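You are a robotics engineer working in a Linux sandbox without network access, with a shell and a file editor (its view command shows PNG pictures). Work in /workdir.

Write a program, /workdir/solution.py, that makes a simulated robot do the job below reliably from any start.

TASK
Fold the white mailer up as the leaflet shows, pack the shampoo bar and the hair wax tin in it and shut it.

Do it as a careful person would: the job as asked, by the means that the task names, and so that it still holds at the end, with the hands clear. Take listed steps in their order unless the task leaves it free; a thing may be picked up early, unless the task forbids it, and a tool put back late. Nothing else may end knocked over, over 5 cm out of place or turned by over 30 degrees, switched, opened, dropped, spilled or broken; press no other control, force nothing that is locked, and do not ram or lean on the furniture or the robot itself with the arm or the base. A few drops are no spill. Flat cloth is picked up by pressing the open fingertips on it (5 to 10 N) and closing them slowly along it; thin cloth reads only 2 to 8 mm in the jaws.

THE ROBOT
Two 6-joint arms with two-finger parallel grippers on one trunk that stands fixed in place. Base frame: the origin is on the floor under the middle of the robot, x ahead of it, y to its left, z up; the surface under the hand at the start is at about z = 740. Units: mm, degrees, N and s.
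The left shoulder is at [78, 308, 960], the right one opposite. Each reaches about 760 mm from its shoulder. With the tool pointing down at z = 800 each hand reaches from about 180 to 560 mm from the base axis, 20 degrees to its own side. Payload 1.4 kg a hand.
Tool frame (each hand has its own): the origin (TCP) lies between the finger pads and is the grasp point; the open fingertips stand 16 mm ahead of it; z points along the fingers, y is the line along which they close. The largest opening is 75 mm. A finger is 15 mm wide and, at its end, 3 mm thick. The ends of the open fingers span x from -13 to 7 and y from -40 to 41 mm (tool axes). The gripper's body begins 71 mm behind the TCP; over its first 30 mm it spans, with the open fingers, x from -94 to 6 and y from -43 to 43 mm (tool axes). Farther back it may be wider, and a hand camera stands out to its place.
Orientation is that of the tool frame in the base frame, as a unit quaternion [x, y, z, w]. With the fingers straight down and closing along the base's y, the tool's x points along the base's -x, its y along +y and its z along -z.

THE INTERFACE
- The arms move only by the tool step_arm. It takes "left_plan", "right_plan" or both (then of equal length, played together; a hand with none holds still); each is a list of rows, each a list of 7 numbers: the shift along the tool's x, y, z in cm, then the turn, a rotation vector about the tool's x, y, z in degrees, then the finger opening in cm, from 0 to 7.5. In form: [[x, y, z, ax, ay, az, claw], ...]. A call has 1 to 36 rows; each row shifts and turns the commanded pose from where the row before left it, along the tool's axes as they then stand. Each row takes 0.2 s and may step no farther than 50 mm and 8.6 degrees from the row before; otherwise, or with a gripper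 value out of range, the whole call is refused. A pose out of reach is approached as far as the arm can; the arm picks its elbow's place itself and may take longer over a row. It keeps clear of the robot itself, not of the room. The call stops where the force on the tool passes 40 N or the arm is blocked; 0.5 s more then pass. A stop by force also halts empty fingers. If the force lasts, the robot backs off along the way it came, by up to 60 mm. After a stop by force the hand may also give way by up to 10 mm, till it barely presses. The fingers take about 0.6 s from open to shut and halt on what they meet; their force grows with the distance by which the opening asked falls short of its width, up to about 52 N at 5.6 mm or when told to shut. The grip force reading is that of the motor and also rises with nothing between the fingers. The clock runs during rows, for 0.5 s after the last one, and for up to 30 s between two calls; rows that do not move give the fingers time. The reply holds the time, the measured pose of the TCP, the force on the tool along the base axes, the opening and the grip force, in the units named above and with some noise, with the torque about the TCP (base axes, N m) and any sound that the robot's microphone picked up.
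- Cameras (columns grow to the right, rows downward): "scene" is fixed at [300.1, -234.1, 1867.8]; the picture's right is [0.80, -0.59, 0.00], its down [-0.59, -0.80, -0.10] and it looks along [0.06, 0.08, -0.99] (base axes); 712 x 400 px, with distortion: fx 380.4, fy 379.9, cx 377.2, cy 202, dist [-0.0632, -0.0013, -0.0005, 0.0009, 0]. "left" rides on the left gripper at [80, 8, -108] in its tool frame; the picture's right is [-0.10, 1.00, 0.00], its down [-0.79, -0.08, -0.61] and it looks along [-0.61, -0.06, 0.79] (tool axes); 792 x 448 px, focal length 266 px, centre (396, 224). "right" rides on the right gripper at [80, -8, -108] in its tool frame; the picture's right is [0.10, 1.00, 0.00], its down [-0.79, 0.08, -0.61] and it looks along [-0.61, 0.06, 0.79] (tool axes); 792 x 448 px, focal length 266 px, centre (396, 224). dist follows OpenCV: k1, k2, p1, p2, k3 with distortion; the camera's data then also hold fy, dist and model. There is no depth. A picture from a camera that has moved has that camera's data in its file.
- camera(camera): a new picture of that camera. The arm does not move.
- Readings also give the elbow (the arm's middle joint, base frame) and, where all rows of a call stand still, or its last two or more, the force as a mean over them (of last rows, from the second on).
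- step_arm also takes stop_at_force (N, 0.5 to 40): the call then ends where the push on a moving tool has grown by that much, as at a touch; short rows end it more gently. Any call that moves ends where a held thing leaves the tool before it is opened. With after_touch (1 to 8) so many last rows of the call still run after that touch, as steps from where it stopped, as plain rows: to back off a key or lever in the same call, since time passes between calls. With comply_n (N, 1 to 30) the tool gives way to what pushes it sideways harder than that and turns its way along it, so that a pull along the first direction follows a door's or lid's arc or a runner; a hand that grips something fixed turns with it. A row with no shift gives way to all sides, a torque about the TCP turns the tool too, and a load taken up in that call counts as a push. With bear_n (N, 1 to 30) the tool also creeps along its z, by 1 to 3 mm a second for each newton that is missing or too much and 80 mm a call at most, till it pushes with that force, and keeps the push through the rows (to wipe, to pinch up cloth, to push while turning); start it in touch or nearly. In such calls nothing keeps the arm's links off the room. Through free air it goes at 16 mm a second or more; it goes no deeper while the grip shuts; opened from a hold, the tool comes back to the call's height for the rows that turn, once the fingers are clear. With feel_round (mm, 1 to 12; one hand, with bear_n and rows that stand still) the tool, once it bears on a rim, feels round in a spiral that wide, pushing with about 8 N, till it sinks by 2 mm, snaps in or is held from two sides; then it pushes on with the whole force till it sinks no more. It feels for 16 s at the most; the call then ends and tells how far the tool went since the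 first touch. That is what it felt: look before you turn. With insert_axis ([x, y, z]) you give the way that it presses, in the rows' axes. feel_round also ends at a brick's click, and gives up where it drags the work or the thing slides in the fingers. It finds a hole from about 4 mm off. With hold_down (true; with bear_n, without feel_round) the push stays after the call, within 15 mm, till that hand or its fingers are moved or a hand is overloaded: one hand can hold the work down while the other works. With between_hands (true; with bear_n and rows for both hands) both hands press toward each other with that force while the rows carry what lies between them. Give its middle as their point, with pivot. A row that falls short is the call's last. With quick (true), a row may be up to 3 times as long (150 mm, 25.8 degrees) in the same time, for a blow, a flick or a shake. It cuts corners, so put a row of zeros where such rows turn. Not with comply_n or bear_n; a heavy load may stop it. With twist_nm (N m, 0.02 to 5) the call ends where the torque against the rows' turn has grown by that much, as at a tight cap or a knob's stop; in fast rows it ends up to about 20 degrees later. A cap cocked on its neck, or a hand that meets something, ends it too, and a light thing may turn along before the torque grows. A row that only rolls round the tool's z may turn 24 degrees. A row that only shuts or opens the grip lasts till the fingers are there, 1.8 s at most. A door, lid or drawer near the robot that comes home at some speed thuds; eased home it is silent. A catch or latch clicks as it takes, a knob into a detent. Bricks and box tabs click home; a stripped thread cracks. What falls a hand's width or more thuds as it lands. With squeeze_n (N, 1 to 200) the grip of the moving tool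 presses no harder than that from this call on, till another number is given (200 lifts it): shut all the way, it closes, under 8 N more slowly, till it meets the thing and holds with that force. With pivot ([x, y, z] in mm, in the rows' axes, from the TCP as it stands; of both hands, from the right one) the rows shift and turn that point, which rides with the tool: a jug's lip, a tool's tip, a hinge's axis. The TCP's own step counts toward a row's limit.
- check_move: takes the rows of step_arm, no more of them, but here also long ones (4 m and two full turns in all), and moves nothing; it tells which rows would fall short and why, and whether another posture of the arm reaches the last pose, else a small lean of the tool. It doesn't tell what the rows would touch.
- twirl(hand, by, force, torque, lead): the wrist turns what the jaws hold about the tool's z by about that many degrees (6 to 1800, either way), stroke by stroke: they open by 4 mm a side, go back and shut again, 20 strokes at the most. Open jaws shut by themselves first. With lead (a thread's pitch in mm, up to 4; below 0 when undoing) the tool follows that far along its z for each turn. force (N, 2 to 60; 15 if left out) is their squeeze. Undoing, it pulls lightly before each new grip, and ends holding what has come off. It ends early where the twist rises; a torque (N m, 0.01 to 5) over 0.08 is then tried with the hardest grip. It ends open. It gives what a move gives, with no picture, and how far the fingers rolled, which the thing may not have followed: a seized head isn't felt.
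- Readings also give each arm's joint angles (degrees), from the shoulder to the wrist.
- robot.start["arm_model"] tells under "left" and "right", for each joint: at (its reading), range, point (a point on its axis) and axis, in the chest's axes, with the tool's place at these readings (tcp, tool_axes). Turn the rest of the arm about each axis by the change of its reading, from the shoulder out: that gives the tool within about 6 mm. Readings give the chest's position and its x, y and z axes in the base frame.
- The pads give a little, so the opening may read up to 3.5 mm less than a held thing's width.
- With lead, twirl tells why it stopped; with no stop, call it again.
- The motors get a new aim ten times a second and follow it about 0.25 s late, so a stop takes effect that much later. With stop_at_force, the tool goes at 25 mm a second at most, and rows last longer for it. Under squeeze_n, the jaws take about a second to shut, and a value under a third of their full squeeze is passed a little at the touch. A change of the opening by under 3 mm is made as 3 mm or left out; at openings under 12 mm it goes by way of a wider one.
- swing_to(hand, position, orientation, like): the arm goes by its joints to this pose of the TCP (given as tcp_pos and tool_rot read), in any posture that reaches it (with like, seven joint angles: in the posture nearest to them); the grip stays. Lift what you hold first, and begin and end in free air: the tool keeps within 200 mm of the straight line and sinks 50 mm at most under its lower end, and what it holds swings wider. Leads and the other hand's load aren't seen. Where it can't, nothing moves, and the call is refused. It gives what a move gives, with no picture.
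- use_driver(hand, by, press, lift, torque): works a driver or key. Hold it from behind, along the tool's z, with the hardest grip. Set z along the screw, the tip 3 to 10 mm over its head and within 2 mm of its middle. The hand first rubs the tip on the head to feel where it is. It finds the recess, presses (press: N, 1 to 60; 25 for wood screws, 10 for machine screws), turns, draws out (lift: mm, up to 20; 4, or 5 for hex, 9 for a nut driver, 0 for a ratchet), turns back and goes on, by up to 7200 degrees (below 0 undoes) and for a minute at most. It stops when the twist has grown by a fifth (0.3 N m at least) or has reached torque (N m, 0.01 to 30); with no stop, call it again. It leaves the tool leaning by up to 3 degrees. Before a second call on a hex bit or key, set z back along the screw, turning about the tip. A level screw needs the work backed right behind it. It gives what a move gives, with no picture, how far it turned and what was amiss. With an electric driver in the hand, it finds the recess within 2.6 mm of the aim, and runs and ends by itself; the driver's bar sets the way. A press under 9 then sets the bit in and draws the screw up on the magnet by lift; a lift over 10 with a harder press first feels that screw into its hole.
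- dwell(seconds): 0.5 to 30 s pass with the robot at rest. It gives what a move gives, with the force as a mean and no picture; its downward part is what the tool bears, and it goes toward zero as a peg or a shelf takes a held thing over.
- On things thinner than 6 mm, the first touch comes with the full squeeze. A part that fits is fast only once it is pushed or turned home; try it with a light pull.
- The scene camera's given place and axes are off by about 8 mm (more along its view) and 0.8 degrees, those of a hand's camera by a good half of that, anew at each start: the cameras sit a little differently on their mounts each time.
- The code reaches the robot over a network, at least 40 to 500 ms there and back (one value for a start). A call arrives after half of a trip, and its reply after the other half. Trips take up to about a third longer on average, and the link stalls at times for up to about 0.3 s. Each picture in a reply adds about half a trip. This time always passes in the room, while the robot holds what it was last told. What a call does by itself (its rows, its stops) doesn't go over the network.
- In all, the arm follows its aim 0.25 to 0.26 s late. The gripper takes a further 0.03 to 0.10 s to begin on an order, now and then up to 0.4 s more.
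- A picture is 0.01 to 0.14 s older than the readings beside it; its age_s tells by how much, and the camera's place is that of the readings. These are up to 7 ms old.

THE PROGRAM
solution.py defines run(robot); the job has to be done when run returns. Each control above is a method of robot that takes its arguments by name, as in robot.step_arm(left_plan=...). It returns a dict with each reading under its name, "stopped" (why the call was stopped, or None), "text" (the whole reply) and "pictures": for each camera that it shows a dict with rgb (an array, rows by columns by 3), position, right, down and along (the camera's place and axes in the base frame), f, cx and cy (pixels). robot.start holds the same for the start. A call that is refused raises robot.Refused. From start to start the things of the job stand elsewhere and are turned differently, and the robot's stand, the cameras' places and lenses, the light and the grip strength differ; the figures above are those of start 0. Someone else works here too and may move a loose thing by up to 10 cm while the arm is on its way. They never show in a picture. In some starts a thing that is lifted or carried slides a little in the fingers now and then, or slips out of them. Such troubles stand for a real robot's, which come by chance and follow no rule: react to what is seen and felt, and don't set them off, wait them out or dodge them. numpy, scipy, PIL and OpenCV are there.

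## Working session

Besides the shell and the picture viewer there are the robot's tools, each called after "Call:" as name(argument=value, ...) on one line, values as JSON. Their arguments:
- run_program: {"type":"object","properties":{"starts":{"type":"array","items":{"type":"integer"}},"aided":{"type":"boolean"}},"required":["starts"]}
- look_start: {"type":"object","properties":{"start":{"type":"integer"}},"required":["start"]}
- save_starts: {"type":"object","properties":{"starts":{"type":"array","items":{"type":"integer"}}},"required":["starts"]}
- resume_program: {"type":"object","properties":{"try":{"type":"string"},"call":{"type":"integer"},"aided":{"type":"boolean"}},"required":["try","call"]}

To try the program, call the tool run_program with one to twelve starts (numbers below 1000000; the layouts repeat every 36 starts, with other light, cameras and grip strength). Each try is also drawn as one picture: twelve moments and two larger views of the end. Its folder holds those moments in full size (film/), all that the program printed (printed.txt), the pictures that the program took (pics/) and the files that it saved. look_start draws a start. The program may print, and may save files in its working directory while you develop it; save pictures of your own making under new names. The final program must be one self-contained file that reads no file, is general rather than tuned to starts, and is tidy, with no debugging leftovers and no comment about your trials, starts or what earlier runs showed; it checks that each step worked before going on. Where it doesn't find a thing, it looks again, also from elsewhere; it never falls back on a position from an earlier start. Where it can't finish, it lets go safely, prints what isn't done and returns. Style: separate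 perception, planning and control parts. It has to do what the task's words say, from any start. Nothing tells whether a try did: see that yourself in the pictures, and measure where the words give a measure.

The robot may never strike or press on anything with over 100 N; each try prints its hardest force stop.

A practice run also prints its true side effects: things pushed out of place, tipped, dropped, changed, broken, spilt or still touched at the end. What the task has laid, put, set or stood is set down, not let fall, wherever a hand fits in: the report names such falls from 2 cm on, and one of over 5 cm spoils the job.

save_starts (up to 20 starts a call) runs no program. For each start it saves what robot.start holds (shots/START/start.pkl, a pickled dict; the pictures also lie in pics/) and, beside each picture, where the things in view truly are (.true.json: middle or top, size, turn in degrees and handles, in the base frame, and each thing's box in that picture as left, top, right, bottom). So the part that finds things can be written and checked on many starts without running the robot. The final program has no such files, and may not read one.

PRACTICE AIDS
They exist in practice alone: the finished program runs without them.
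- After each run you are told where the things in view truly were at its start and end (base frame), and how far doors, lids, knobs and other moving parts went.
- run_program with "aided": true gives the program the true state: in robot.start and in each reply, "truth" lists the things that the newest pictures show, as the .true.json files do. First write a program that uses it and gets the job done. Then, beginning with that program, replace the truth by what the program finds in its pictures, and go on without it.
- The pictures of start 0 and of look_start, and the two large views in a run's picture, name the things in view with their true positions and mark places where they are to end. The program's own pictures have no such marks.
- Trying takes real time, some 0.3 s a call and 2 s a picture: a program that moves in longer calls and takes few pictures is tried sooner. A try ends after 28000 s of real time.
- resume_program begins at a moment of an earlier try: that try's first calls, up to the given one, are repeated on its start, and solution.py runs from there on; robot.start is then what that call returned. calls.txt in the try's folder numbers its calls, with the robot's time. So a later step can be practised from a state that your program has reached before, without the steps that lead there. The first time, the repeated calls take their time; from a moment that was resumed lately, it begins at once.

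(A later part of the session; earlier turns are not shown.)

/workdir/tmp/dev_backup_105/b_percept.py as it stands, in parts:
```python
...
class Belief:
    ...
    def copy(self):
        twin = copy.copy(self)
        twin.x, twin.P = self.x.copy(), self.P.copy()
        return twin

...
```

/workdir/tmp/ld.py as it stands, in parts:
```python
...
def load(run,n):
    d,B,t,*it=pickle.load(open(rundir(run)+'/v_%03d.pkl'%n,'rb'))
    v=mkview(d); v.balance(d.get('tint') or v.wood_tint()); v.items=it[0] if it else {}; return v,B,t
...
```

```bash
cd /workdir && cat > tmp/packed3.py <<'E'
import sys,glob,cv2,numpy as np,json
tiles=[]
for d in sorted(glob.glob('runs/%s_start*'%sys.argv[1])):
  try:
    num=lambda f:int(f.split('/')[-1].split('_')[0])
    fs=sorted(glob.glob(d+'/pics/*.png'),key=num)
    last=[f for f in fs if 'scene' in f]
    n0=num(last[-3]); n1=num(last[-1])
    row=[]
    for n,name in ((n0+1,'left'),(n0+2,'right'),(n1+1,'left')):
        f=d+'/pics/%03d_%s.png'%(n,name)
        c=json.load(open(f[:-4]+'.json')); im=cv2.imread(f)
        p=np.array([415,0,785])-np.array(c['position']); z=p@c['along']
        u,v=int(c['cx']+c['f']*(p@c['right'])/z),int(c['cy']+c['f']*(p@c['down'])/z)
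        im=cv2.copyMakeBorder(im,110,110,110,110,0)
        row.append(im[v:v+220,u:u+220][::-1,::-1])
    t=np.hstack(row).copy(); cv2.putText(t,d.split('start')[-1],(4,18),0,0.6,(255,0,255),2); tiles.append(t)
  except Exception as e: print(d,e)
while len(tiles)%2: tiles.append(0*tiles[0])
cv2.imwrite('tmp/a.png',np.vstack([np.hstack(tiles[i:i+2]) for i in range(0,len(tiles),2)]))
E
python3 tmp/packed3.py 105; grep -n -i -E "reach|short" runs/105_start229/calls.txt | head -20; sed -n 165,200p runs/105_start229/calls.txt | cut -c1-200; ls runs/105_start229
```

```text
runs/105_start229 [Errno 2] No such file or directory: 'runs/105_start229/pics/657_left.json'
165 338.1 s step_arm
166 340.9 s step_arm
167 343.5 s step_arm
168 345.2 s step_arm
169 349.6 s step_arm
170 351.2 s step_arm
171 353.2 s step_arm
172 355.5 s step_arm
173 358.1 s step_arm
174 361.0 s step_arm
175 362.6 s step_arm
176 363.1 s camera
177 363.9 s camera
178 364.6 s camera
179 371.5 s step_arm
180 372.0 s camera
181 373.8 s step_arm
182 375.2 s step_arm
183 376.7 s step_arm
184 377.2 s camera
185 378.0 s camera
186 383.9 s step_arm
187 384.3 s camera
188 386.1 s step_arm
189 387.5 s step_arm
190 388.9 s step_arm
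191 390.3 s step_arm
192 394.8 s step_arm
193 395.2 s camera
194 397.8 s step_arm
195 401.8 s step_arm
196 403.3 s step_arm
197 404.7 s step_arm
198 405.9 s step_arm
199 407.2 s step_arm
200 408.4 s step_arm
calls.txt
film
film.png
pics
printed.txt
solution.py
```

View /workdir/tmp/a.png

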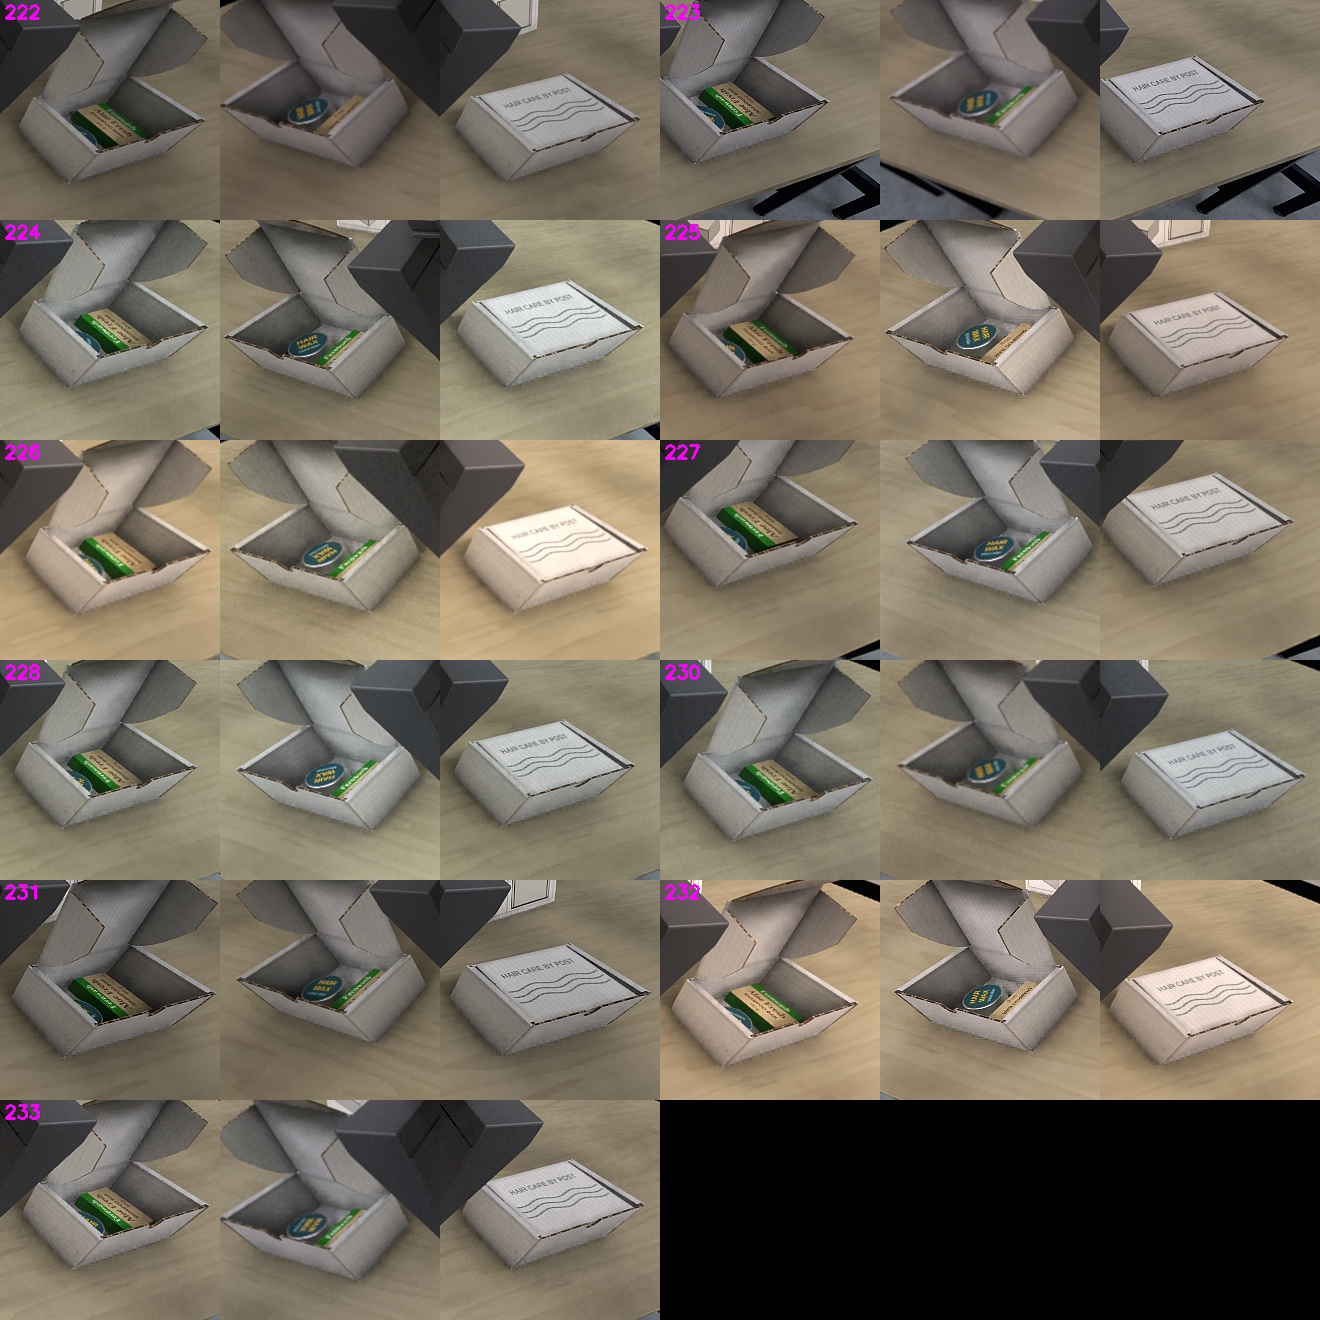

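```bash
cd /workdir && sed -n 300,400p dev/e_job.py; cat mk.sh; echo '{"troubles": 3}' > tmp/plan.json; ./mk.sh; cp solution.py tmp/dry/solution.py
```

```text
        self.let_go(holder, tip_at(R, [0, -70, 70]))
        self.glance(*CAMERAS)

    def raise_front(self):
        holder, pusher, near = self.sides()
        x = 20 * near[0]
        stroke = Stroke('front', 39, x, lambda angle: hand_axes(Y, np.interp(angle, [90, 130], [48, 57]), near), {})
        way, first = over_lid(near), self.angle('front') - 15
        if first < 15:
            angles = self.belief.angles()
            R = frame(-panel_axes('tuck', angles)[0] * np.cos(0.4) - near * np.sin(0.4), near)
            grip = tip_at(R, on_panel('tuck', [0, 243, 0], angles), 30)
            self.place(holder, grip.backed(60).shifted(60 * Y), grip.backed(45), grip, within=2)
            self.pinch(holder, grip, 15)
            self.approach(pusher, tip_at(stroke.axes(0), [x, -140, 25]), within=3)
            tipped = [grip.opened(0).within(about(-X, a, np.array([0, 53, 0]))) for a in (10, 20, 30)]
            self.move(holder, *tipped, step=10)
            self.belief.move_box(self.frame() @ hom(t=5 * Y), 0, 0)
            self.get_under(pusher, stroke, 112, look=False)
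            self.move(holder, *tipped[1::-1], grip.opened(0), step=10)
            self.move(holder, grip, rest=2)
            self.belief.expect(3, back=angles['back'] - 2)
            way[0], first = grip.backed(35), 20
        else:
            self.approach(pusher, stroke.aim(first).shifted(-50 * Y + 30 * UP), stroke.aim(first))
        self.glance(pusher, 'scene', slid=5, front=max(first - 14, self.angle('front')))
        R = turn(X, 5) @ self.inside_axes(near)
        self.hold(holder, R, (x, 23), *way, tip_at(R, [x, 8, 70]), force=24)
        self.glance(pusher)
        self.move(pusher, *stroke.aims(min(first, 60), 70, 280, 250), step=8)
        self.belief.expect(5, frontearL=-5, frontearR=-5)
        self.set_upright(pusher, stroke, 70, 150)
        self.move(pusher, self.aim(pusher).shifted(-50 * Y + 30 * UP), free=True)
        self.let_go(holder, tip_at(R, [x, 8, 70]), *over_lid(near)[::-1])
        self.park(*HANDS)
        self.glance(*CAMERAS)

    def grip_front(self, hand, R, x, height, *via, squeeze=30):
        """Takes the front wall between the fingers, which open the wider the more it leans.
        Returns that grip, and the one for the wall upright, for which R gives the tool's axes."""
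        lean = 90 - self.angle('front')
        upright = tip_at(R, [x, -51.5, height])
        grip = upright.within(about(X, lean, np.array([0, -51.5, CARD / 2])))
        wide = grip.opened(np.interp(lean, [4, 10], [30, 46]))
        self.approach(hand, *via, wide.backed(42).shifted(35 * UP), wide.backed(42), within=3)
        self.place(hand, wide, within=2)
        self.pinch(hand, grip, squeeze)
        return grip, upright

    def slide_mailer(self, goal):
        """Takes the front wall between the fingers and slides the mailer round to a goal."""
        turning = wrap(yaw_of(goal) - yaw_of(self.frame()))
        hand = 'right' if turning > 0 else 'left'
        near = -SIDE[hand] * X
        way = over_lid(near) if abs(turning) > 40 else []
        grip, _ = self.grip_front(hand, self.inside_axes(near), 20 * near[0], 40, *way, squeeze=25)
        now = self.frame()
        held = inv(self.rig.tool(hand)) @ now
        self.rig.move(hand, *[grip.within(blend(now, goal, u)) for u in np.linspace(0, 1, 9)[1:]], step=12, swing=5)
        self.belief.move_box(self.rig.tool(hand) @ held, 4, 3)
        self.release(hand, 60, 10)
        self.park(hand)
        self.glance(*CAMERAS, slid=2)

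    def face_front(self, within=12, askew=4):
        """Brings the mailer before the robot, with its front toward it."""
        goal = level_pose(min(max(415, self.near_edge + 80), self.leaflet - 185), 0, -90)
        for _ in range(4):
            far, turned = apart(self.frame(), goal)
            if far < within and turned < askew:
                return
            self.slide_mailer(goal)
        raise Trouble('the mailer would not turn')

    # ---- side walls, with the front to the robot

    def take_front(self, hand, lean=28):
        """Takes the front wall between the fingers, near the hand's own end of it, and presses it down upright."""
        s = -SIDE[hand]
        _, upright = self.grip_front(hand, hand_axes(-s * X, lean, s * X), s * (65 - 0.75 * lean), 33)
        self.move(hand, upright, upright.pushing(-22 * UP))
        self.belief.loosen(2.5, 1.2).expect(1.5, front=90)

    def fold_ear(self, hand, ear, out, peak):
        angles = self.belief.angles()
        end = np.sign(PANELS[ear][3][0][1])
        first, last = np.array([(53, -8, 90), (58, -45, 82)] if end > 0 else [(45, -5, 20), (45, 20, 20)])
        stroke = Stroke(ear, 28, end * (51.5 + (9 if end > 0 else 16)),
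                        lambda angle: from_side(out, *(first + (last - first) * ramp(angle, 20, 140))), angles)
        begin = min(angles[ear], 50)
        ready = stroke.aim(begin).shifted(-12 * panel_axes(ear, {**angles, ear: begin})[1])
        self.approach(hand, ready.shifted(40 * out + 75 * UP), ready.shifted(20 * out + 5 * UP), within=4)
        self.place(hand, ready, within=2)
        self.move(hand, *stroke.aims(begin, max(begin, 20), 0, 35), *stroke.aims(max(begin, 20), 70, 35, 45), step=8)
        _, moment = self.bend(hand, stroke, 70, peak, 45, 45)
        self.rig.wait(7)
        self.move(hand, *stroke.aims(peak, 100, moment, 0), step=10)
        away = self.aim(hand).backed(0)
        self.move(hand, away.shifted(25 * out), away.shifted(60 * out + 10 * UP), free=True)
        self.glance(hand, 'scene', **({'back': angles['back'] - 5} if end > 0 else {}), **{ear: 92})

#!/bin/sh
cd /workdir; cat dev/head.py dev/a_geom.py dev/b_percept.py dev/b_survey.py dev/c_plan.py dev/d_control.py dev/e_job.py dev/dbg.py dev/y_dev.py dev/z_dev.py "$@" dev/tail.py > solution.py; python3 -m py_compile solution.py
```

Call:
run_program(starts=[229], aided=true)

```text
start 229: the program ran to its end; ended at 869 s after 392 calls; force stops 0; side effects: order box front is still touched; order box left roll is still touched; picture: runs/106_start229/film.png
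truly, at the start (base frame, mm): white mailer middle [433.0, -151.0, 741.0], turned 106.0 degrees; shampoo bar middle [445.0, 366.0, 750.0], turned -110.0 degrees; white mailer inside top [429.0, -152.0, 743.0], turned 106.0 degrees; hair wax tin middle [395.0, -441.0, 749.0], turned 124.0 degrees; white mailer back wall middle [354.0, -174.0, 741.0], turned to -0.0 degrees (shut 90.0, open 0.0); white mailer lid middle [277.0, -197.0, 741.0], turned to -0.0 degrees (shut 90.0, open 0.0); white mailer left back ear middle [385.0, -272.0, 741.0], turned to 0.0 degrees (shut 90.0, open 0.0); white mailer left lid wing middle [304.0, -287.0, 741.0], turned to 0.0 degrees (shut 90.0, open 0.0); white mailer tuck flap middle [204.0, -218.0, 741.0], turned to -0.0 degrees (shut 90.0, open 0.0); white mailer right lid wing middle [250.0, -106.0, 741.0], turned to 0.0 degrees (shut 90.0, open 0.0); white mailer right back ear middle [327.0, -75.0, 741.0], turned to 0.0 degrees (shut 90.0, open 0.0); white mailer left outer wall middle [465.0, -260.0, 741.0], turned to -0.0 degrees (shut 90.0, open 0.0); white mailer left wall top middle [475.0, -292.0, 741.0], turned to -0.0 degrees (shut 90.0, open 0.0); white mailer right outer wall middle [401.0, -41.0, 741.0], turned to -0.0 degrees (shut 90.0, open 0.0); white mailer left inner wall middle [484.0, -324.0, 741.0], turned to -0.0 degrees (shut 90.0, open 0.0); white mailer front wall middle [511.0, -128.0, 741.0], turned to 0.0 degrees (shut 90.0, open 0.0)
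truly, at the end (base frame, mm): white mailer middle [385.0, 4.0, 741.0], turned -90.0 degrees; shampoo bar middle [484.0, 463.0, 750.0], turned -180.0 degrees; white mailer inside top [389.0, 4.0, 743.0], turned -90.0 degrees; hair wax tin middle [395.0, -441.0, 749.0], turned 124.0 degrees; white mailer left wall top middle [384.0, 83.0, 802.0], turned to 94.2 degrees (shut 90.0, open 0.0); white mailer left outer wall middle [384.0, 87.0, 772.0], turned to 90.4 degrees (shut 90.0, open 0.0); white mailer left inner wall middle [385.0, 80.0, 772.0], turned to 85.1 degrees (shut 90.0, open 0.0); white mailer front wall middle [333.0, 3.0, 772.0], turned to 89.6 degrees (shut 90.0, open 0.0); white mailer left back ear middle [414.0, 84.0, 771.0], turned to 90.3 degrees (shut 90.0, open 0.0); white mailer left front ear middle [355.0, 83.0, 771.0], turned to 90.3 degrees (shut 90.0, open 0.0); white mailer right front ear middle [330.0, -99.0, 771.0], turned to -9.8 degrees (shut 90.0, open 0.0); white mailer left lid wing middle [433.0, 98.0, 852.0], turned to -0.1 degrees (shut 90.0, open 0.0); white mailer right outer wall middle [386.0, -110.0, 742.0], turned to 0.9 degrees (shut 90.0, open 0.0); white mailer lid middle [434.0, 4.0, 852.0], turned to 5.4 degrees (shut 90.0, open 0.0); white mailer back wall middle [437.0, 4.0, 772.0], turned to 88.9 degrees (shut 90.0, open 0.0); white mailer right wall top middle [386.0, -144.0, 743.0], turned to 1.0 degrees (shut 90.0, open 0.0)
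truly, parts that move: white mailer back wall turns from 90 (shut) to 0 (open) degrees: -0 at the start, -0 to 145.1 on the way, 88.9 at the end; white mailer lid turns from 90 (shut) to 0 (open) degrees: -0 at the start, -3.1 to 32.4 on the way, 5.4 at the end; white mailer left back ear turns from 90 (shut) to 0 (open) degrees: 0 at the start, -24 to 161.1 on the way, 90.3 at the end; white mailer left lid wing turns from 90 (shut) to 0 (open) degrees: 0 at the start, -1.3 to 0.5 on the way, -0.1 at the end; white mailer tuck flap turns from 90 (shut) to 0 (open) degrees: -0 at the start, -0.3 to 5.9 on the way, 0.3 at the end; white mailer right lid wing turns from 90 (shut) to 0 (open) degrees: 0 at the start, 0 to 0 on the way, 0 at the end; white mailer right back ear turns from 90 (shut) to 0 (open) degrees: 0 at the start, -24 to 0 on the way, -9.5 at the end; white mailer left outer wall turns from 90 (shut) to 0 (open) degrees: -0 at the start, -0 to 90.5 on the way, 90.4 at the end
Trouble when trying to raise the front wall: a pose was out of reach.
Trouble when trying to fold the left wall: a pose was out of reach.
Trouble when trying to fold the left wall: a pose was out of reach.
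Trouble when trying to fold the left wall: a pose was out of reach.
```

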